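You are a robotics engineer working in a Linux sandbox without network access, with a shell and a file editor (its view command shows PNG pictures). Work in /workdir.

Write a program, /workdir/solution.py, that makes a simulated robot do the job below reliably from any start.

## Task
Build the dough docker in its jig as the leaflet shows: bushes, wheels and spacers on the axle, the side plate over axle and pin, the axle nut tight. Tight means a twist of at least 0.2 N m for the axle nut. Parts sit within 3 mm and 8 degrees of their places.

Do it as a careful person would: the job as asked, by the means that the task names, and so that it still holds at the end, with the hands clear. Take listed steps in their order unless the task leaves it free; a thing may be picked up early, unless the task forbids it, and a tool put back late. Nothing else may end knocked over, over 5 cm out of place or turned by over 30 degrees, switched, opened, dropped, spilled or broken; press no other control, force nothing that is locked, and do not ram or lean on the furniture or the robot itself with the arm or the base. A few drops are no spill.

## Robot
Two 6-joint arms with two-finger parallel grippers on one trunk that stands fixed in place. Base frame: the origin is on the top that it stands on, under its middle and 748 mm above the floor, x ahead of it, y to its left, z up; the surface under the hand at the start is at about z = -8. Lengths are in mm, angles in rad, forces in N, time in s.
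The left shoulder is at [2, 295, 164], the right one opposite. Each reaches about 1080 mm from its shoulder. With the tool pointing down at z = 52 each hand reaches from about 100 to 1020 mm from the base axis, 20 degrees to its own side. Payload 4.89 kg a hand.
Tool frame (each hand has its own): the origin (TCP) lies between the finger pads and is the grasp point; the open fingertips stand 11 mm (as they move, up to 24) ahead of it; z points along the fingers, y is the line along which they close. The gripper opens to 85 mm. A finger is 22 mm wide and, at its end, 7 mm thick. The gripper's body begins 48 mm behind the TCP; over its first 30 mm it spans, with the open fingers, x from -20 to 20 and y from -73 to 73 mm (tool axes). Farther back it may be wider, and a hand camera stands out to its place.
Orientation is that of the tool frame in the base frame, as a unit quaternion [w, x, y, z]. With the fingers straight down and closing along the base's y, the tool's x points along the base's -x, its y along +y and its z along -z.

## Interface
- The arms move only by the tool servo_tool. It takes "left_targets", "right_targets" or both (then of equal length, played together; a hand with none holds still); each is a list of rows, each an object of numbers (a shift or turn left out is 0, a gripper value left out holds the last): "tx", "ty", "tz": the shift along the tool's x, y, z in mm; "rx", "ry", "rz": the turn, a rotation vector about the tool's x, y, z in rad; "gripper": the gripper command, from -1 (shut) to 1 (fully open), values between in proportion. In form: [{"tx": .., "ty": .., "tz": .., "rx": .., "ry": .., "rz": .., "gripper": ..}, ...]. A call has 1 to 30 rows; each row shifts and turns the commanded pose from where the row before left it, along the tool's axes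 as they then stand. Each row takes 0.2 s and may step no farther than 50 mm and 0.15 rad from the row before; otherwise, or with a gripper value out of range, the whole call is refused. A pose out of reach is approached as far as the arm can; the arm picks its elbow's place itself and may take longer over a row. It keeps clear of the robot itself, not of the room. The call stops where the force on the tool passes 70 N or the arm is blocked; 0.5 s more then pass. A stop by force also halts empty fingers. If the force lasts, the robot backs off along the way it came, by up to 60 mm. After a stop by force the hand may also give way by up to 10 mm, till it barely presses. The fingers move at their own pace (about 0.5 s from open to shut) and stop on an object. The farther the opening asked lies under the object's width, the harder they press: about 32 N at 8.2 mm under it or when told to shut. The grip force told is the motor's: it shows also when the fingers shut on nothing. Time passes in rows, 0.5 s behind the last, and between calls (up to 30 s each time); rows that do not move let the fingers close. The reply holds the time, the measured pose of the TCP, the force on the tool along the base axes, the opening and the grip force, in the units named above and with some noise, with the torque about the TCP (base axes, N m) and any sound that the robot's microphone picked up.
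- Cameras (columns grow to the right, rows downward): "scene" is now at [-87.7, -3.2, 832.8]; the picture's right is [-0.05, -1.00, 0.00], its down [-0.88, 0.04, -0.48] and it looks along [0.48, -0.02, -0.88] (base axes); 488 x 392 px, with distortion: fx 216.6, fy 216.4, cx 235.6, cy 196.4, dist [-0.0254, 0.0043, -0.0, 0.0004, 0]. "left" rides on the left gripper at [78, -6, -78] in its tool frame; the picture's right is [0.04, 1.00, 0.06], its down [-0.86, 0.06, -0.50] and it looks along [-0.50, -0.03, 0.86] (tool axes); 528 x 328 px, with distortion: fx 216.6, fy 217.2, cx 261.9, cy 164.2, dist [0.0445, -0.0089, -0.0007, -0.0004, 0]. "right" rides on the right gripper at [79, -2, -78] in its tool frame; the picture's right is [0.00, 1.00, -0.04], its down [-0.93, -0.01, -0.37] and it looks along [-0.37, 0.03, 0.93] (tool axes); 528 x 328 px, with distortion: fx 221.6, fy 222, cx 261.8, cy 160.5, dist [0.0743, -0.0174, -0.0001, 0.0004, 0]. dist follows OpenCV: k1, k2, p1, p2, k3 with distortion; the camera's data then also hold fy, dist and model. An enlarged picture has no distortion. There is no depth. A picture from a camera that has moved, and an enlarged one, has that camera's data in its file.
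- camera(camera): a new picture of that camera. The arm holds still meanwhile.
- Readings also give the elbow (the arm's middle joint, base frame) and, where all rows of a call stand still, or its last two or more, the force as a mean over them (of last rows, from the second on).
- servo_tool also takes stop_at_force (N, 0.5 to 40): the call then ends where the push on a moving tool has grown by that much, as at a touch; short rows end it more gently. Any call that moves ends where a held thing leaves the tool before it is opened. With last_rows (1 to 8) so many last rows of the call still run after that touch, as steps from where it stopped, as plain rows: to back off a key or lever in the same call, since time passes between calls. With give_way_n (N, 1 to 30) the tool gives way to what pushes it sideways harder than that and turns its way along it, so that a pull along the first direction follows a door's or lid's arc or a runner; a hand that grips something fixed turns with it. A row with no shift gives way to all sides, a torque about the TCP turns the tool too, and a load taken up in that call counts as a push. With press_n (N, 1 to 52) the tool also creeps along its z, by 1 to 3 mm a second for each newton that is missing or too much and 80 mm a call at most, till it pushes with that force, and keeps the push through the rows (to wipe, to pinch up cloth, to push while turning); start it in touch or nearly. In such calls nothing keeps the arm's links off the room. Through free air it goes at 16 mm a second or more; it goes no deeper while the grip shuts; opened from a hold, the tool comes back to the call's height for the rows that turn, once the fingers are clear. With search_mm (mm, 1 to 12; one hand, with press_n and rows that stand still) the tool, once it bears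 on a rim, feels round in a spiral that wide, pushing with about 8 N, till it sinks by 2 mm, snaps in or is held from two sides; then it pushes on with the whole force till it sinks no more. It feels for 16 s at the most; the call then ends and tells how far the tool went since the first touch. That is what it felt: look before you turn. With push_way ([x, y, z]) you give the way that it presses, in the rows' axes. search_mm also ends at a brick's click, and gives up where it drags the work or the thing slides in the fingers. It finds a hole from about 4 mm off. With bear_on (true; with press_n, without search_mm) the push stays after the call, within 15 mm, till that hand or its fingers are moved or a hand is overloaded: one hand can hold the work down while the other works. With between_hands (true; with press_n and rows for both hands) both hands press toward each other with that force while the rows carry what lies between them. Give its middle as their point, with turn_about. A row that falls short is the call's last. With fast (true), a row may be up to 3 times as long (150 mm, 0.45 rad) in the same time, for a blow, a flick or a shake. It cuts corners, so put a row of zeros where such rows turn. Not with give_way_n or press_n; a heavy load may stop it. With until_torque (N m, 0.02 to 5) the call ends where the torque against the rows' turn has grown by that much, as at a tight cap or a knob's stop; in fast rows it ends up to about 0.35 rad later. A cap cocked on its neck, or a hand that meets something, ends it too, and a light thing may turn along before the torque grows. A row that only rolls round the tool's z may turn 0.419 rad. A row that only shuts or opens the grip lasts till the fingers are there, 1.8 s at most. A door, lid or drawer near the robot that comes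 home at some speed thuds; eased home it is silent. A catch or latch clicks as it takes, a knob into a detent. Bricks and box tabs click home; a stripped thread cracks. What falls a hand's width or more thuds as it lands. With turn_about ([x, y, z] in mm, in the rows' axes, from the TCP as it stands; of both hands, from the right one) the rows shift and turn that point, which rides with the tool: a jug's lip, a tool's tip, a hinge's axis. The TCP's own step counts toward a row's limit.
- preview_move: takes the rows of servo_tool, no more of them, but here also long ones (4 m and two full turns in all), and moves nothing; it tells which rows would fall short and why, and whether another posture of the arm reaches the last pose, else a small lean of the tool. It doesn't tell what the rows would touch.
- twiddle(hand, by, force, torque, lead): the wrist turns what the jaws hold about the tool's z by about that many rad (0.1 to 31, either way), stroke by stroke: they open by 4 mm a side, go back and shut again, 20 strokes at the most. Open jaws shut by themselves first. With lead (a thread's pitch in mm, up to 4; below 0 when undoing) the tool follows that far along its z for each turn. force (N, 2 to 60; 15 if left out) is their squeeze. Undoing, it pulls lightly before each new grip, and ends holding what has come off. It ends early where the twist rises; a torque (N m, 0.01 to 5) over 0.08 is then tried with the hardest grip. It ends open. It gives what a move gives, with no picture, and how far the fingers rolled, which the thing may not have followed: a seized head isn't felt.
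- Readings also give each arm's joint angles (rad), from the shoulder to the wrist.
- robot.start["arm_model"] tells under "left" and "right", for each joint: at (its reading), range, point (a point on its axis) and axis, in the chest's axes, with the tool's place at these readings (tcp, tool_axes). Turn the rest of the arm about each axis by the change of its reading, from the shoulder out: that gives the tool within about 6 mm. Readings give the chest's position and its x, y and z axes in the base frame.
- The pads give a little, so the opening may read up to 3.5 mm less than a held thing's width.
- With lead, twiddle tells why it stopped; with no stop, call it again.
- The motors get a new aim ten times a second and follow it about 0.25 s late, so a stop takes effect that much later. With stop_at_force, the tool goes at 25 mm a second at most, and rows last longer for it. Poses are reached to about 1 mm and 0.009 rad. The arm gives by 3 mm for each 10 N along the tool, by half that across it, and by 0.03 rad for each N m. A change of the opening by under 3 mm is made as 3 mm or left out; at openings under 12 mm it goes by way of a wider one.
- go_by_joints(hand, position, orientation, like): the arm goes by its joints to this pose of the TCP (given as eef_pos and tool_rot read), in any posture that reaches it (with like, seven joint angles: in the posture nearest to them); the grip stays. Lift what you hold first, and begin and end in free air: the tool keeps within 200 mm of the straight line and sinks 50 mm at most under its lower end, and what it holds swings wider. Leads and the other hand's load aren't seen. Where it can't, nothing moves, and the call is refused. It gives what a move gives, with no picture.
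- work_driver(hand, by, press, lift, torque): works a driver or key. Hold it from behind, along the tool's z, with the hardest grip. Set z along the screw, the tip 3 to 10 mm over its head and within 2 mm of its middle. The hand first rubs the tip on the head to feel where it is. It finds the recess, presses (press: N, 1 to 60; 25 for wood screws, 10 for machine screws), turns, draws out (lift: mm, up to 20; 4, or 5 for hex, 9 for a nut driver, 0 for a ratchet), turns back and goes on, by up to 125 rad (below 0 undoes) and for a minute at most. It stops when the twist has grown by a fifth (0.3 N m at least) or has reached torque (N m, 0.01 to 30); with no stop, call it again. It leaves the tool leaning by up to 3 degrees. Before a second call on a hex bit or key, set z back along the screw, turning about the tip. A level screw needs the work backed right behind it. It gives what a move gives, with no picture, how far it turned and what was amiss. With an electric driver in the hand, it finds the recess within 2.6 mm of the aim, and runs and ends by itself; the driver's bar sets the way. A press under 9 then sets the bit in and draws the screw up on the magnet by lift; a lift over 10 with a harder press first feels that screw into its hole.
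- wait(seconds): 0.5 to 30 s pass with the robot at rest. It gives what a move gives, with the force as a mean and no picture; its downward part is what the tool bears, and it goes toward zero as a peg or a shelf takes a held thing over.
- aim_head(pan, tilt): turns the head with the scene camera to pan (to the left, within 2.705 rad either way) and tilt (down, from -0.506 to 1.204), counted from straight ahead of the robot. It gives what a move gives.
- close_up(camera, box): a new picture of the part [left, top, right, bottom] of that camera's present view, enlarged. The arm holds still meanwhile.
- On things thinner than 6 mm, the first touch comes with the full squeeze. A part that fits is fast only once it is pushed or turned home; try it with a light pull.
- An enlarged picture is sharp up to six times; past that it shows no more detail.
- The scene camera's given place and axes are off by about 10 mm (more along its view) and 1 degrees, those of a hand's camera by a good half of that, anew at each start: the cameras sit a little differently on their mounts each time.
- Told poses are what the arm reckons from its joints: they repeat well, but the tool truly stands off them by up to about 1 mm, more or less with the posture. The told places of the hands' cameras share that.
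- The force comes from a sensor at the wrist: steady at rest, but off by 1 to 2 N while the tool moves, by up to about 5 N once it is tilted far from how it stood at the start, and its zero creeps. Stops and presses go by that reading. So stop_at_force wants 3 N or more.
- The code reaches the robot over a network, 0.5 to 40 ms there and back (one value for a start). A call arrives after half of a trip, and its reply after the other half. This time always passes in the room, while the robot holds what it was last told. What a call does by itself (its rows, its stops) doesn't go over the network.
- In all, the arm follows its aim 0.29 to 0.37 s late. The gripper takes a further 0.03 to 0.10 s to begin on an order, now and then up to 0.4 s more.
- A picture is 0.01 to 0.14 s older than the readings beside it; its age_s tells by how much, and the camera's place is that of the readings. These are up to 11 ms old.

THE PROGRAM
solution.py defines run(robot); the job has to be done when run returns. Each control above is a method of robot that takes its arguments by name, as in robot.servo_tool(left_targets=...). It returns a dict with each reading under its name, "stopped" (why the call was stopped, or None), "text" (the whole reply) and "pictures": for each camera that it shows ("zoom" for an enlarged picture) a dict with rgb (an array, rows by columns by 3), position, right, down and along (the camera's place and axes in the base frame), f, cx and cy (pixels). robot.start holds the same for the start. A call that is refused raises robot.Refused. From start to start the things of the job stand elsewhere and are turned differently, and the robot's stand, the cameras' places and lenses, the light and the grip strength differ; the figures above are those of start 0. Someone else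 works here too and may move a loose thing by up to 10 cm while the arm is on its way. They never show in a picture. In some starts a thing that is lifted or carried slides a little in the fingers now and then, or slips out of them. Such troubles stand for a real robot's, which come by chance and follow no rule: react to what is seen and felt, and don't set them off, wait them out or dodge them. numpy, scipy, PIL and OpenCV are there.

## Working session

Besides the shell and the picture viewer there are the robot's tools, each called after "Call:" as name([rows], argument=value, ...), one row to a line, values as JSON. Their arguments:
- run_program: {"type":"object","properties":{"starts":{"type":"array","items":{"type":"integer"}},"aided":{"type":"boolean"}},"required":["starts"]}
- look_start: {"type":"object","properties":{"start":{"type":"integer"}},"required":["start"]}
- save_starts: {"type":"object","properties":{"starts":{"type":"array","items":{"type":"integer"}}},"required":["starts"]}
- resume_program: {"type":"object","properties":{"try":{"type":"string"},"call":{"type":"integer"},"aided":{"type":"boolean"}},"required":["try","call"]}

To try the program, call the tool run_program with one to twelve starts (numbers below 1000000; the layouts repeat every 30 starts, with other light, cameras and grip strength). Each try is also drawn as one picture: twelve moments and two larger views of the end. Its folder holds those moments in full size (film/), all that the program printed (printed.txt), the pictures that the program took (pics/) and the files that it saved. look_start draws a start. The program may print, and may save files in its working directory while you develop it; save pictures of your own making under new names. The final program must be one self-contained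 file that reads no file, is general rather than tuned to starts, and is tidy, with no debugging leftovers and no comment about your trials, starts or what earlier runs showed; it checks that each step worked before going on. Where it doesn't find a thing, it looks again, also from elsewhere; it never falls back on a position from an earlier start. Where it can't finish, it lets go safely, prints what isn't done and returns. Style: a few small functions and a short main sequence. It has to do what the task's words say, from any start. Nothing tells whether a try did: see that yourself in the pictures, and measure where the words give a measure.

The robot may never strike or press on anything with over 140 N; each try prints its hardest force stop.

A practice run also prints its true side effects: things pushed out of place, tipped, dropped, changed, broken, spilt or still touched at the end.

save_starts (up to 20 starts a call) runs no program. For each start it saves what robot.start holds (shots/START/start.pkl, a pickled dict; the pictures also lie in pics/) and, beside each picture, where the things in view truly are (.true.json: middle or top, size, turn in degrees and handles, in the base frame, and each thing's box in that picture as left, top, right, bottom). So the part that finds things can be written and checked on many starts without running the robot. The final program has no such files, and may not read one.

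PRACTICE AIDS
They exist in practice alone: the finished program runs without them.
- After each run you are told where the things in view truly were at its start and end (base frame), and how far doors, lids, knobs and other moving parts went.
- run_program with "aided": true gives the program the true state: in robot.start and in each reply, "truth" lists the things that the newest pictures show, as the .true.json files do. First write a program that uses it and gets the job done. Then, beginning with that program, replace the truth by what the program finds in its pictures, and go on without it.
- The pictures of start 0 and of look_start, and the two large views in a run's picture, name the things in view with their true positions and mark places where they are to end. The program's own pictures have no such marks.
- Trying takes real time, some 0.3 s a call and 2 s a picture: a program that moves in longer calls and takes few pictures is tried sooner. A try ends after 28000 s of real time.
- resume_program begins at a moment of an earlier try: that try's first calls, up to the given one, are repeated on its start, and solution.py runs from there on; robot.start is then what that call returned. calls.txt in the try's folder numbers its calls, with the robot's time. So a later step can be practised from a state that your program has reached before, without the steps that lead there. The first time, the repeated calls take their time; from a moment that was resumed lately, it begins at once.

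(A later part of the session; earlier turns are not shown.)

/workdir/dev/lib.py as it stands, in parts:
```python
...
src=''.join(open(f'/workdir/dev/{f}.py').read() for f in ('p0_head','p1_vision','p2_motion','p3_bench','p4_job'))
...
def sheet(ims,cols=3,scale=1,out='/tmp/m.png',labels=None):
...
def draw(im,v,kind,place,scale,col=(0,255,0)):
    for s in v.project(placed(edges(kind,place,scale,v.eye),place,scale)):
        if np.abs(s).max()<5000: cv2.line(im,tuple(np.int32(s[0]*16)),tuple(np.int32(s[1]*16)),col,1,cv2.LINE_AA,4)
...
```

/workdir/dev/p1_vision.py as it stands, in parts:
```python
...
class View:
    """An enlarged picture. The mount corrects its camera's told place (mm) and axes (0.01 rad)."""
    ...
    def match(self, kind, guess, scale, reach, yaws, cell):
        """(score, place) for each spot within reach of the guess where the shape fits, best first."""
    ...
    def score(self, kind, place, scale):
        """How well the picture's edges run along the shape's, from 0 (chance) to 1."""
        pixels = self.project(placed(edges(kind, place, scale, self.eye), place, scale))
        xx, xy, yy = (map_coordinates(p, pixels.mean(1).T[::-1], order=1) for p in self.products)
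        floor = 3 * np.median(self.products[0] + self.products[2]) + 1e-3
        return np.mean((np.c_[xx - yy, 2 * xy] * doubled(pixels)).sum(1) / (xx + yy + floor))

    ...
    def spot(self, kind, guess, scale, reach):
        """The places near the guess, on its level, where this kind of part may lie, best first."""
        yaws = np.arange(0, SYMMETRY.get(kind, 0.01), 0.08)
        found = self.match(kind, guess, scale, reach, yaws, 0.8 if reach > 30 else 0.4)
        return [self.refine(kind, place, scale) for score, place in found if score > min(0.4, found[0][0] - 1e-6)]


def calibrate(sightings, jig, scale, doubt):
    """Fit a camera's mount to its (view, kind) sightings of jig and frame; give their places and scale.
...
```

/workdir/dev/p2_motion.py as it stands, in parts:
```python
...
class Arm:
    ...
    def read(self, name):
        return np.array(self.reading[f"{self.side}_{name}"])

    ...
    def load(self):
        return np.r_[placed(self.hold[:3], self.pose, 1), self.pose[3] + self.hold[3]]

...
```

View /tmp/m.png

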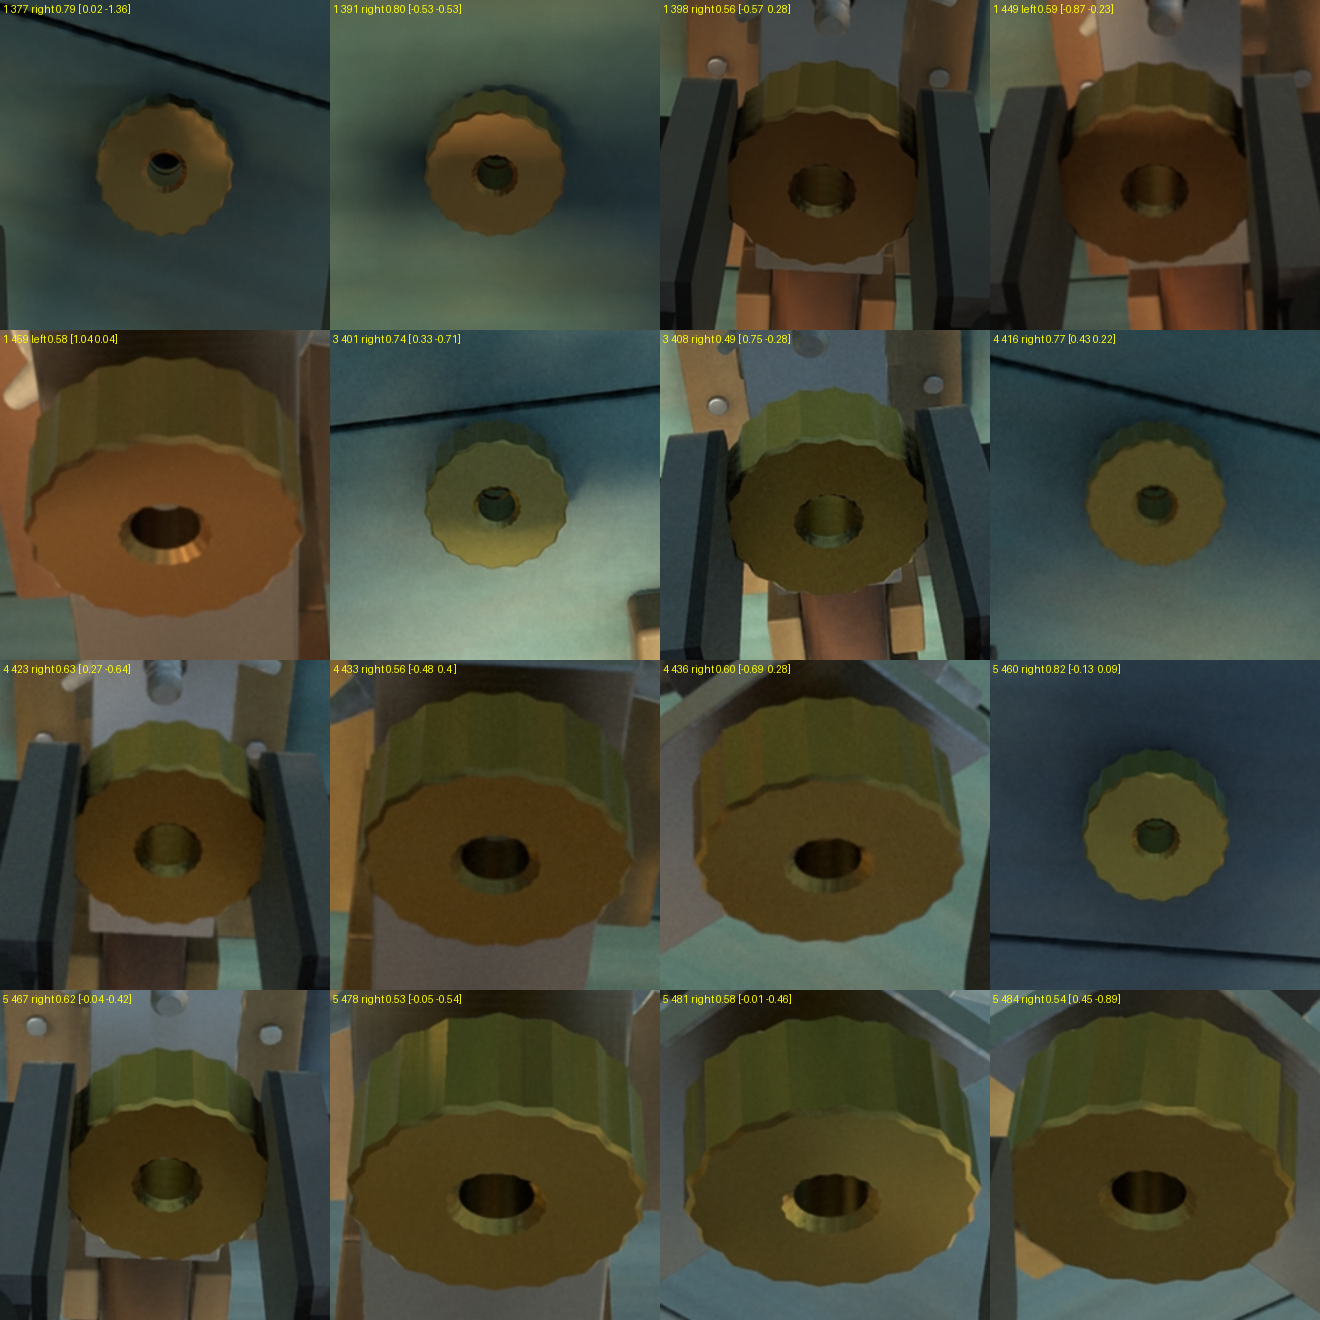

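```bash
cd /workdir; cat > /tmp/t.py <<'E'
exec(open('/workdir/dev/lib.py').read())
import collections
S=pickle.load(open('dev/s12.pkl','rb'))
R=collections.defaultdict(list)
def shrink(p,k):
    if k>=1: return p
    h,w=p['rgb'].shape[:2]; W,H=int(w*k),int(h*k)
    im=cv2.resize(p['rgb'],None,fx=k,fy=k,interpolation=cv2.INTER_AREA)
    return dict(p,rgb=im,f=p['f']*k,cx=(p['cx']+.5)*k-.5,cy=(p['cy']+.5)*k-.5)
for s in S:
    mode='hand' if s['holds'] else ('seat' if s['args'][0]==8 else 'table')
    p=s['pic']; res=p['f']/np.linalg.norm(np.array(p['position'])-s['guess'][:3]); o=[res]
    for r in (99,5,3.5,2.5):
        v=View(shrink(p,r/res),s['mount'])
        f=max(v.spot(s['kind'],s['guess'],s['scale'],s['args'][0]),key=lambda f:v.score(s['kind'],f,s['scale']))
        o+=[v.score(s['kind'],f,s['scale'])]
        if r==99: f0=f
        if r==3.5: d=np.linalg.norm((f-f0)[:2])
    ok=s['found'] is not None or (s['kind']=='nut' and o[1]>.42)
    R[(mode,s['kind'],ok)].append(o+[d])
    if not ok: print(s['start'],s['call'],mode,s['kind'],np.array(o))
print(p['rgb'].shape)
for k,v in sorted(R.items()): print(k,len(v),np.min(v,0),np.max(v,0))
E
python3 /tmp/t.py; grep -n -B6 -A3 "fell short" runs/012_start[015]/log.txt | cut -c1-220; cat runs/012_start2/log.txt | cut -c1-200 | grep -v servo
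```

```text
3 330 seat plate [4.2  0.23 0.23 0.15 0.18]
3 333 seat plate [4.38 0.12 0.12 0.15 0.17]
3 336 seat plate [4.88 0.14 0.14 0.16 0.2 ]
3 431 seat nut [8.08 0.06 0.11 0.11 0.14]
3 434 seat nut [8.34 0.16 0.17 0.16 0.15]
3 437 seat nut [8.33 0.21 0.24 0.24 0.21]
3 465 hand nut [5.44 0.35 0.37 0.37 0.39]
3 484 hand nut [5.57 0.38 0.4  0.44 0.44]
3 501 hand nut [5.54 0.21 0.23 0.32 0.36]
3 518 hand nut [5.56 0.36 0.39 0.42 0.4 ]
3 554 hand nut [5.48 0.37 0.4  0.45 0.43]
3 574 hand nut [5.53 0.38 0.43 0.46 0.45]
3 629 hand nut [5.53 0.34 0.36 0.4  0.4 ]
3 648 hand nut [5.48 0.27 0.29 0.35 0.38]
3 667 hand nut [5.53 0.37 0.39 0.45 0.44]
3 684 hand nut [5.52 0.36 0.38 0.45 0.43]
3 703 hand nut [5.49 0.42 0.43 0.44 0.44]
0 483 seat nut [7.82 0.12 0.16 0.2  0.21]
0 486 seat nut [8.12 0.14 0.19 0.22 0.21]
0 489 seat nut [8.12 0.13 0.17 0.21 0.22]
(328, 528, 3)
('hand', 'bush', True) 10 [6.28 0.64 0.68 0.69 0.64 0.01] [7.24 0.82 0.79 0.77 0.72 0.1 ]
('hand', 'nut', np.False_) 11 [5.44 0.21 0.23 0.32 0.36 0.03] [5.57 0.42 0.43 0.46 0.45 0.34]
('hand', 'nut', np.True_) 10 [5.38 0.42 0.45 0.46 0.45 0.03] [6.22 0.63 0.65 0.65 0.6  0.13]
('hand', 'plate', True) 5 [3.02 0.67 0.67 0.67 0.67 0.  ] [3.28 0.87 0.87 0.87 0.86 0.  ]
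('hand', 'spacer', True) 20 [5.71 0.64 0.68 0.7  0.66 0.02] [6.61 0.81 0.83 0.81 0.76 0.08]
('hand', 'wheel', True) 26 [3.84 0.41 0.41 0.42 0.43 0.01] [4.34 0.66 0.66 0.67 0.66 0.24]
('seat', 'bush', True) 10 [4.49 0.57 0.54 0.5  0.44 0.04] [8.43 0.66 0.66 0.65 0.63 0.15]
('seat', 'nut', np.False_) 6 [7.82 0.06 0.11 0.11 0.14 0.04] [8.34 0.21 0.24 0.24 0.22 0.32]
('seat', 'nut', True) 6 [7.24 0.53 0.67 0.68 0.69 0.04] [8.98 0.6  0.73 0.78 0.79 0.38]
('seat', 'plate', False) 3 [4.2  0.12 0.12 0.15 0.17 0.32] [4.88 0.23 0.23 0.16 0.2  0.98]
('seat', 'plate', True) 5 [4.18 0.61 0.61 0.6  0.54 0.01] [4.59 0.73 0.73 0.71 0.66 0.1 ]
('seat', 'spacer', True) 20 [4.89 0.61 0.62 0.62 0.58 0.02] [7.66 0.7  0.69 0.69 0.67 0.18]
('seat', 'wheel', True) 25 [3.66 0.53 0.53 0.54 0.53 0.01] [4.91 0.69 0.69 0.68 0.67 0.07]
('table', 'bush', True) 12 [4.15 0.71 0.73 0.78 0.79 0.02] [5.39 0.91 0.91 0.91 0.9  0.11]
('table', 'nut', True) 25 [3.95 0.59 0.59 0.67 0.69 0.02] [4.77 0.83 0.83 0.85 0.88 0.34]
('table', 'plate', True) 8 [2.42 0.82 0.82 0.82 0.82 0.  ] [2.65 0.98 0.98 0.98 0.98 0.  ]
('table', 'spacer', True) 27 [3.95 0.84 0.86 0.9  0.91 0.  ] [6.24 0.96 0.96 0.96 0.96 0.16]
('table', 'wheel', True) 32 [2.89 0.73 0.73 0.73 0.73 0.  ] [3.94 0.84 0.84 0.84 0.85 0.03]
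runs/012_start0/log.txt-157-< seated True cpu 0.1
runs/012_start0/log.txt-158-< build None cpu 1.1
runs/012_start0/log.txt-159-> build (4)
runs/012_start0/log.txt-160-> approach (spacer)
runs/012_start0/log.txt-161-   187 servo l t239 15  [501.5, 400.2, 397.9] F [0.1, 0.3, -0.1] gap 62.8 0.1  
runs/012_start0/log.txt-162-   189 servo r t244 23  [176.6, -9.6, 86.4] F [0.3, 0.8, 0.0] gap 34.3 0.0  
runs/012_start0/log.txt:163:!  approach Trouble('the right hand fell short')
runs/012_start0/log.txt-164-> approach (spacer)
runs/012_start0/log.txt-165-   191 servo r t249 23  [503.2, -398.1, 400.7] F [0.6, 0.6, -0.7] gap 34.3 0.1  
runs/012_start0/log.txt-166-SURVEY spacer 7 ((wheel,[124.4 -64.6 -7.7 0.08]),(spacer,[205.6 -206.1 -7.7 0.00]),(nut,[148.5 -218.7 -7.7 0.00]),(bush,[362.4 50.4 -7.7 0.00]),(spacer,[178.0 -5.9 -7.7 0.00]),(plate,[248.8 43
--
runs/012_start1/log.txt-381-< seated True cpu 0.1
runs/012_start1/log.txt-382-< build None cpu 1.0
runs/012_start1/log.txt-383-> build (11)
runs/012_start1/log.txt-384-> approach (plate)
runs/012_start1/log.txt-385-   333 servo r t485 12  [499.1, -400.5, 401.1] F [-0.4, 0.0, -0.3] gap 30.0 0.0  
runs/012_start1/log.txt-386-   335 servo l t490 22  [277.0, -388.3, 97.0] F [-0.7, 0.1, -0.1] gap 62.8 0.0  
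runs/012_start1/log.txt:387:!  approach Trouble('the left hand fell short')
runs/012_start1/log.txt-388-> approach (plate)
runs/012_start1/log.txt-389-   337 servo l t496 22  [497.7, 399.6, 402.8] F [-1.4, -0.6, -0.2] gap 62.8 0.0  
runs/012_start1/log.txt-390-SURVEY plate 2 ((plate,[281.2 -389.5 -1.2 0.62]),(nut,[232.6 -291.9 -1.2 0.00])) wood 1408
--
runs/012_start5/log.txt-27-> find_leaflet ()
runs/012_start5/log.txt-28-< find_leaflet None cpu 4.7
runs/012_start5/log.txt-29-> build (0)
runs/012_start5/log.txt-30-> approach (bush)
runs/012_start5/log.txt-31-SURVEY bush 11 ((bush,[110.7 -189.2 -5.3 0.00]),(spacer,[-8.0 -246.4 -5.3 0.00]),(bush,[81.7 -72.4 -5.3 0.00]),(nut,[69.2 -125.2 -5.3 0.00]),(spacer,[343.9 -333.7 -5.3 0.00]),(plate,[209.8 -240
runs/012_start5/log.txt-32-   79 servo r t79 16  [78.8, -75.2, 91.5] F [0.0, -0.1, -0.4] gap 85.1 0.2  
runs/012_start5/log.txt:33:!  approach Trouble('the right hand fell short')
runs/012_start5/log.txt-34-> approach (bush)
runs/012_start5/log.txt-35-   81 servo r t82 16  [502.7, -399.8, 396.4] F [0.2, -0.1, -0.8] gap 85.1 0.0  
runs/012_start5/log.txt-36-   83 servo l t85 7  [440.3, 159.2, 420.1] F [-0.2, 0.2, 0.2] gap 85.1 0.0  
> find_leaflet ()
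< find_leaflet None cpu 4.9
> find_jig ()
< find_jig None cpu 0.6
> measure_jig (left)
!  measure_jig Trouble('the pictures of the jig do not agree')
> measure_jig (left)
!  measure_jig Trouble('the pictures of the jig do not agree')
> measure_jig (left)
!  measure_jig Trouble('the pictures of the jig do not agree')
> measure_jig (left)
!  measure_jig Trouble('the pictures of the jig do not agree')
FIX {'leaflet': ('[630.0 -150.0 -5.0 -0.17]', np.float64(0.94)), 'jig': ('[268.5 -76.5 -5.0 -0.20]', 0.97)} [('None', None, '[4.0 2.0 -16.5 -0.37 0.33 -0.50]'), ('None', None, '[0.0 0.0 0.0 0.00 0.00 
```

View /workdir/runs/012_start2/film.png

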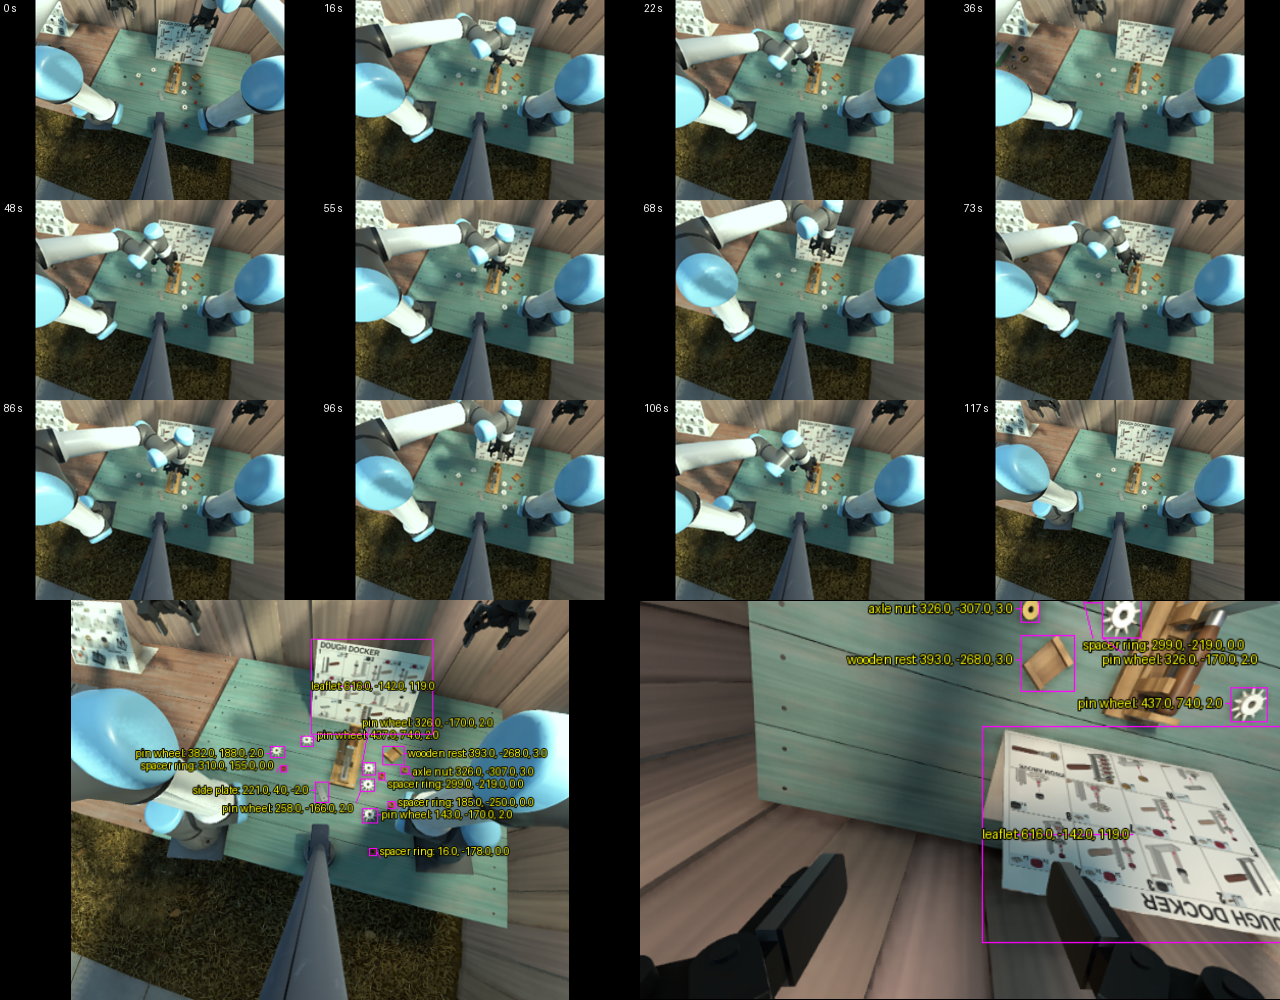

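```bash
cd /workdir; cat > /tmp/t.py <<'E'
exec(open('/workdir/dev/lib.py').read())
d=pickle.load(open('runs/012_start2/dbg.pkl','rb'))
P=d['pics']; print([(p['cam'],p['call']) for p in P][:16])
mount=np.zeros(6); jig,scale=d['fix']['jig']
S=[(View(p,mount),k) for p,k in zip(P[3:15],['jig','frame']*6)]
src2=src.replace('< 0.45:','< -1:'); exec(src2)
pl,sc=calibrate(S,jig,scale,1)
print(jig,pl,sc,mount)
ims=[];lab=[]
for v,k in S:
    im=v.rgb.copy(); draw(im,v,k,pl[k],sc); ims.append(im); lab.append('%.2f'%v.score(k,pl[k],sc))
sheet(ims,3,.9,labels=lab)
E
python3 /tmp/t.py
```

```text
[('scene', 5), ('scene', 6), ('left', 9), ('left', 10), ('left', 11), ('left', 14), ('left', 15), ('left', 18), ('left', 19), ('left', 22), ('left', 23), ('left', 26), ('left', 27), ('left', 30), ('left', 31), ('left', 40)]
[268.5 -76.5  -5.   -0.2] {'jig': array([268.59, -75.15, -42.86,  -0.15]), 'frame': array([268.2 , -75.06, -42.86,  -0.16])} 1.2102916529069352 <function mount at 0x7fe5f626fa60>
```

View /tmp/m.png

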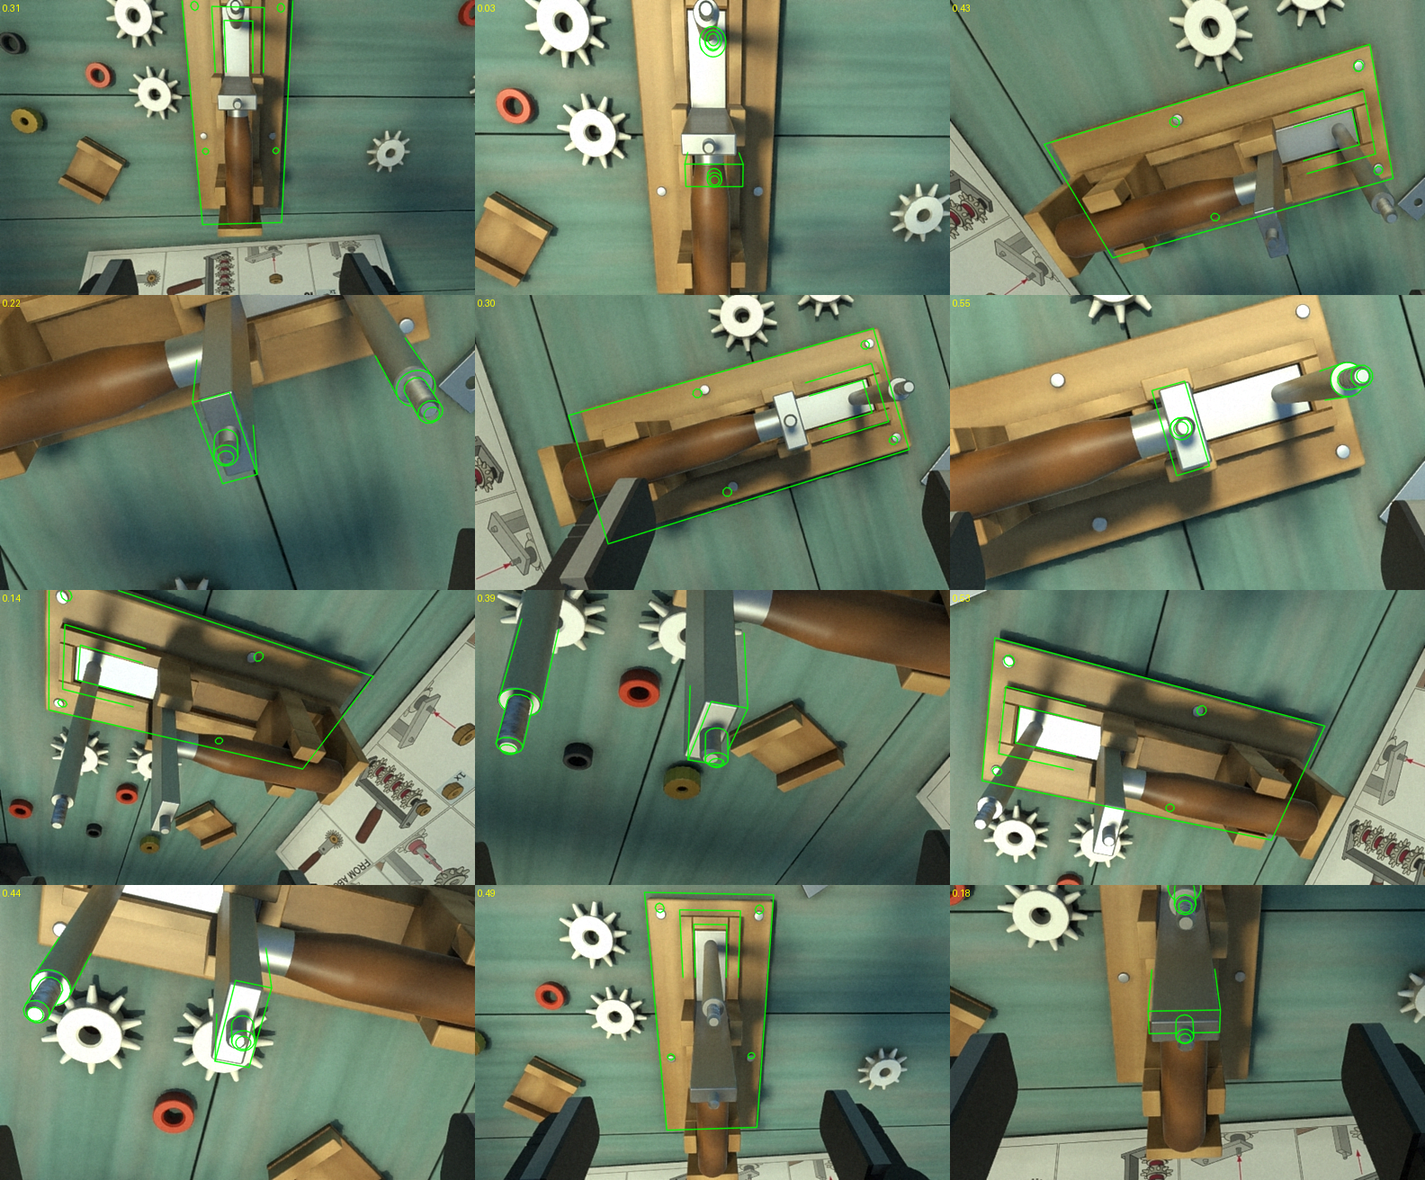

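```bash
cd /workdir; cut -c1-150 runs/012_start2/log.txt | head -40; cat > /tmp/t.py <<'E'
exec(open('/workdir/dev/lib.py').read())
d=pickle.load(open('runs/012_start2/dbg.pkl','rb'))
P=d['pics']
m0=np.zeros(6)
v=View(P[1],m0); r=v.match("jig", np.array([260, 0, -5, 0]), .97, 240,np.arange(-0.8, 0.81, 0.025), 2); print(r[:3]); jig=r[0][1]
im0=v.rgb.copy(); draw(im0,v,'jig',jig,.97)
v=View(P[2],m0); r=v.match("jig", jig, .97, 60, jig[3:], 1.5); print(r[:4])
im=v.rgb.copy(); draw(im,v,'jig',r[0][1],.97); draw(im,v,'jig',jig,.97,(255,0,0))
sheet([im0,im],2,1.3)
E
python3 /tmp/t.py
```

```text
   2 servo l t2 5  [499.1, 400.0, 400.0] F [-0.3, -0.5, 0.0] gap 85.1 0.1  
   4 servo r t4 6  [500.1, -400.3, 400.1] F [0.2, 0.2, -0.2] gap 85.1 0.1  
> find_leaflet ()
< find_leaflet None cpu 4.9
> find_jig ()
< find_jig None cpu 0.6
> measure_jig (left)
   8 servo l t13 14  [378.3, -95.1, 253.8] F [0.0, 0.6, -0.1] gap 85.1 0.0  
   13 servo l t16 10  [327.5, -85.1, 205.5] F [-0.4, 0.0, 0.9] gap 85.1 0.1  
   17 servo l t17 4  [340.4, -60.0, 197.9] F [-0.2, 0.0, 1.4] gap 85.1 0.0  
   21 servo l t22 22  [325.8, -63.3, 201.2] F [-0.8, 0.3, 0.5] gap 85.1 0.1  
   25 servo l t24 4  [327.5, -85.4, 205.4] F [-0.6, 0.1, -0.1] gap 85.1 0.0  
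   29 servo l t27 11  [302.4, -81.7, 194.4] F [-0.4, -0.5, 0.2] gap 85.1 0.0  
!  measure_jig Trouble('the pictures of the jig do not agree')
   33 servo r t31 7  [439.5, -160.0, 418.9] F [0.2, 0.1, 0.4] gap 85.1 0.1  
   35 servo l t34 9  [441.2, 159.7, 420.2] F [-0.2, 0.3, -0.7] gap 85.1 0.0  
> measure_jig (left)
   37 servo r t36 7  [500.4, -400.8, 398.6] F [-0.2, -0.8, 0.3] gap 85.1 0.1  
   39 servo l t38 8  [386.0, -96.0, 255.8] F [0.1, 0.1, 0.4] gap 85.1 0.0  
   44 servo l t41 10  [326.7, -85.8, 205.9] F [-0.5, 0.3, 0.6] gap 85.1 0.0  
   48 servo l t43 4  [339.9, -60.7, 198.2] F [-0.5, -0.3, 0.6] gap 85.1 0.1  
   52 servo l t48 22  [324.9, -62.4, 200.7] F [-0.4, 0.5, 0.8] gap 85.1 0.1  
   56 servo l t50 4  [326.1, -86.5, 205.9] F [-1.0, 0.4, 0.4] gap 85.1 0.0  
   60 servo l t53 11  [300.9, -81.1, 194.6] F [-0.4, -0.5, 0.5] gap 85.1 0.0  
!  measure_jig Trouble('the pictures of the jig do not agree')
   64 servo r t58 12  [380.0, -330.0, 300.1] F [-0.8, -0.6, 0.5] gap 85.1 0.1  
   66 servo l t61 11  [380.3, 330.4, 299.2] F [-1.1, 0.0, -0.5] gap 85.1 0.1  
> measure_jig (left)
   68 servo r t64 12  [500.2, -400.4, 400.1] F [0.2, 0.3, -0.4] gap 85.1 0.0  
   70 servo l t68 11  [385.6, -102.1, 256.7] F [-0.3, -0.3, 0.0] gap 85.1 0.0  
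   75 servo l t72 11  [309.8, -83.6, 204.7] F [-0.5, 0.1, 0.1] gap 85.1 0.0  
   79 servo l t73 4  [323.3, -57.6, 198.5] F [0.0, 0.0, 0.5] gap 85.1 0.1  
   83 servo l t78 22  [307.8, -60.1, 200.2] F [-0.7, 0.3, 0.9] gap 85.1 0.0  
   87 servo l t80 4  [309.9, -83.1, 205.5] F [-0.5, 0.3, 0.4] gap 85.1 0.1  
   91 servo l t83 11  [285.1, -77.6, 194.4] F [-0.8, 0.0, 0.5] gap 85.1 0.0  
!  measure_jig Trouble('the pictures of the jig do not agree')
   95 servo r t87 5  [398.9, -479.4, 299.9] F [-0.7, 0.0, 1.2] gap 85.1 0.2  
   97 servo l t91 15  [400.9, 480.4, 299.6] F [-0.6, 0.0, 0.3] gap 85.1 0.1  
> measure_jig (left)
   99 servo r t93 5  [500.0, -399.3, 401.1] F [-0.4, 0.5, 0.4] gap 85.1 0.2  
[(np.float32(0.61183256), array([294. , -78. ,  -5. ,  -0.2])), (np.float32(0.3122495), array([342.  , -88.  ,  -5.  ,  -0.17])), (np.float32(0.29130366), array([308. , -46. ,  -5. ,  -0.1]))]
[(np.float32(0.3254001), array([303. , -81. ,  -5. ,  -0.2])), (np.float32(0.29728502), array([313.5, -82.5,  -5. ,  -0.2])), (np.float32(0.28990605), array([321. , -84. ,  -5. ,  -0.2])), (np.float32(0.27207875), array([279. , -76.5,  -5. ,  -0.2]))]
```

View /tmp/m.png

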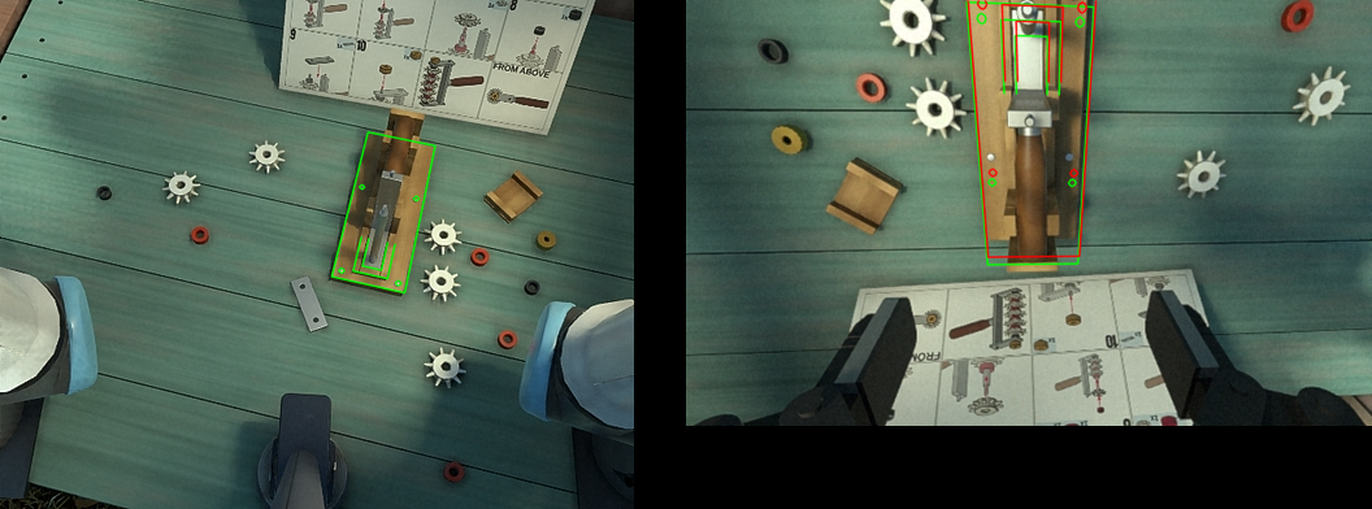

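```bash
cd /workdir; cat > /tmp/t.py <<'E'
exec(open('/workdir/dev/lib.py').read())
S=pickle.load(open('dev/s12.pkl','rb'))
ims=[];lab=[]
for s in S:
    v=View(s['pic'],s['mount'])
    if (s['start']==3 and s['kind']=='nut' and 440<s['call']<530) or (s['start']==3 and s['kind']=='plate' and s['args'][0]==20) or (s['holds'] and s['kind']=='wheel' and (s['found'] is None or v.score('wheel',s['found'],s['scale'])<.53)):
        im=v.rgb.copy()
        f=v.spot(s['kind'],s['guess'],s['scale'],8)[0]
        ims.append(im); lab.append('%d %d %s %.2f %s %s'%(s['start'],s['call'],s['side'],v.score(s['kind'],f,s['scale']),s['guess'],(f-s['guess'])[:2]))
sheet(ims,3,.9,labels=lab)
E
python3 /tmp/t.py; grep -n -B8 -A3 "plate slipped" runs/012_start3/log.txt | cut -c1-220; grep -n "over_frame\|offset" dev/e5.py
```

```text
371-> take (plate,(right,[369.8 -406.6 -5.1 2.82],[369.8 -406.6 20.1 -0.32 0.00],25.8,39.8,True))
372-   322 servo r t450 1  [369.6, -406.2, 82.5] F [-0.4, 0.2, 0.1] gap 39.7 0.0  
373-   323 servo r t455 21 {'stop_at_force': 6} [370.2, -406.5, 19.0] F [0.2, 0.3, 0.2] gap 39.7 0.0  
374-   324 servo r t456 1  [370.2, -406.4, 19.3] F [-0.9, 0.6, 0.7] gap 25.6 22.9  
375-   325 servo r t457 3  [369.6, -406.2, 92.3] F [-0.2, 0.5, -0.4] gap 25.6 22.7  
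376-< take None cpu 0.0
377-> line_up (right,[295.2 -62.5 144.6 0.02])
378-   327 servo r t460 14  [315.0, -155.8, 209.1] F [-0.1, 0.6, 0.4] gap 0.0 19.0 stopped in row 11 (right hand): the held thing left the tool; the commanded pose is now the measured one ['heard: thud']
379:!  line_up Trouble('the plate slipped out of the fingers')
380-> seated (right,11)
381-   329 servo r t461 3  [249.2, -62.7, 203.1] F [0.7, 1.0, 0.5] gap 0.0 18.9  
382-  SIGHT 330 plate [295.2 -62.5 144.6 0.02] -> None
--
392-   356 servo r t487 1  [316.8, -161.4, 92.3] F [-0.1, -0.1, 0.0] gap 39.9 0.1  
393-  SIGHT 357 plate [317.4 -161.2 -5.1 2.93] -> ('[0.7 -0.6 0.0 -0.00]', 'score 0.82')
394-< approach (right,[318.1 -161.9 -5.1 2.93],[318.1 -161.9 20.1 -0.21 0.00],25.8,39.8,True) cpu 13.2
395-> take (plate,(right,[318.1 -161.9 -5.1 2.93],[318.1 -161.9 20.1 -0.21 0.00],25.8,39.8,True))
396-   358 servo r t488 1  [318.8, -162.4, 81.7] F [0.2, 1.0, -0.2] gap 39.9 0.1  
397-   359 servo r t493 21 {'stop_at_force': 6} [318.8, -161.8, 20.9] F [-0.3, 0.3, 0.7] gap 39.9 0.1  
398-   360 servo r t494 1  [318.9, -161.9, 21.1] F [0.0, 0.0, 0.6] gap 25.6 22.5  
399-   361 servo r t495 3  [317.4, -161.9, 91.9] F [0.1, 0.5, -0.6] gap 0.0 18.7 stopped in row 3 (right hand): the held thing left the tool; the commanded pose is now the measured one 
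400:!  take Trouble('the plate slipped out of the fingers')
401-> approach (plate)
402-   363 servo r t498 11  [500.2, -400.8, 399.6] F [-0.2, 0.4, 0.0] gap 0.0 18.6  
403-SURVEY plate 2 ((plate,[317.4 -160.1 -5.1 2.87]),(nut,[204.9 -135.6 -5.1 0.00])) wood 758
```

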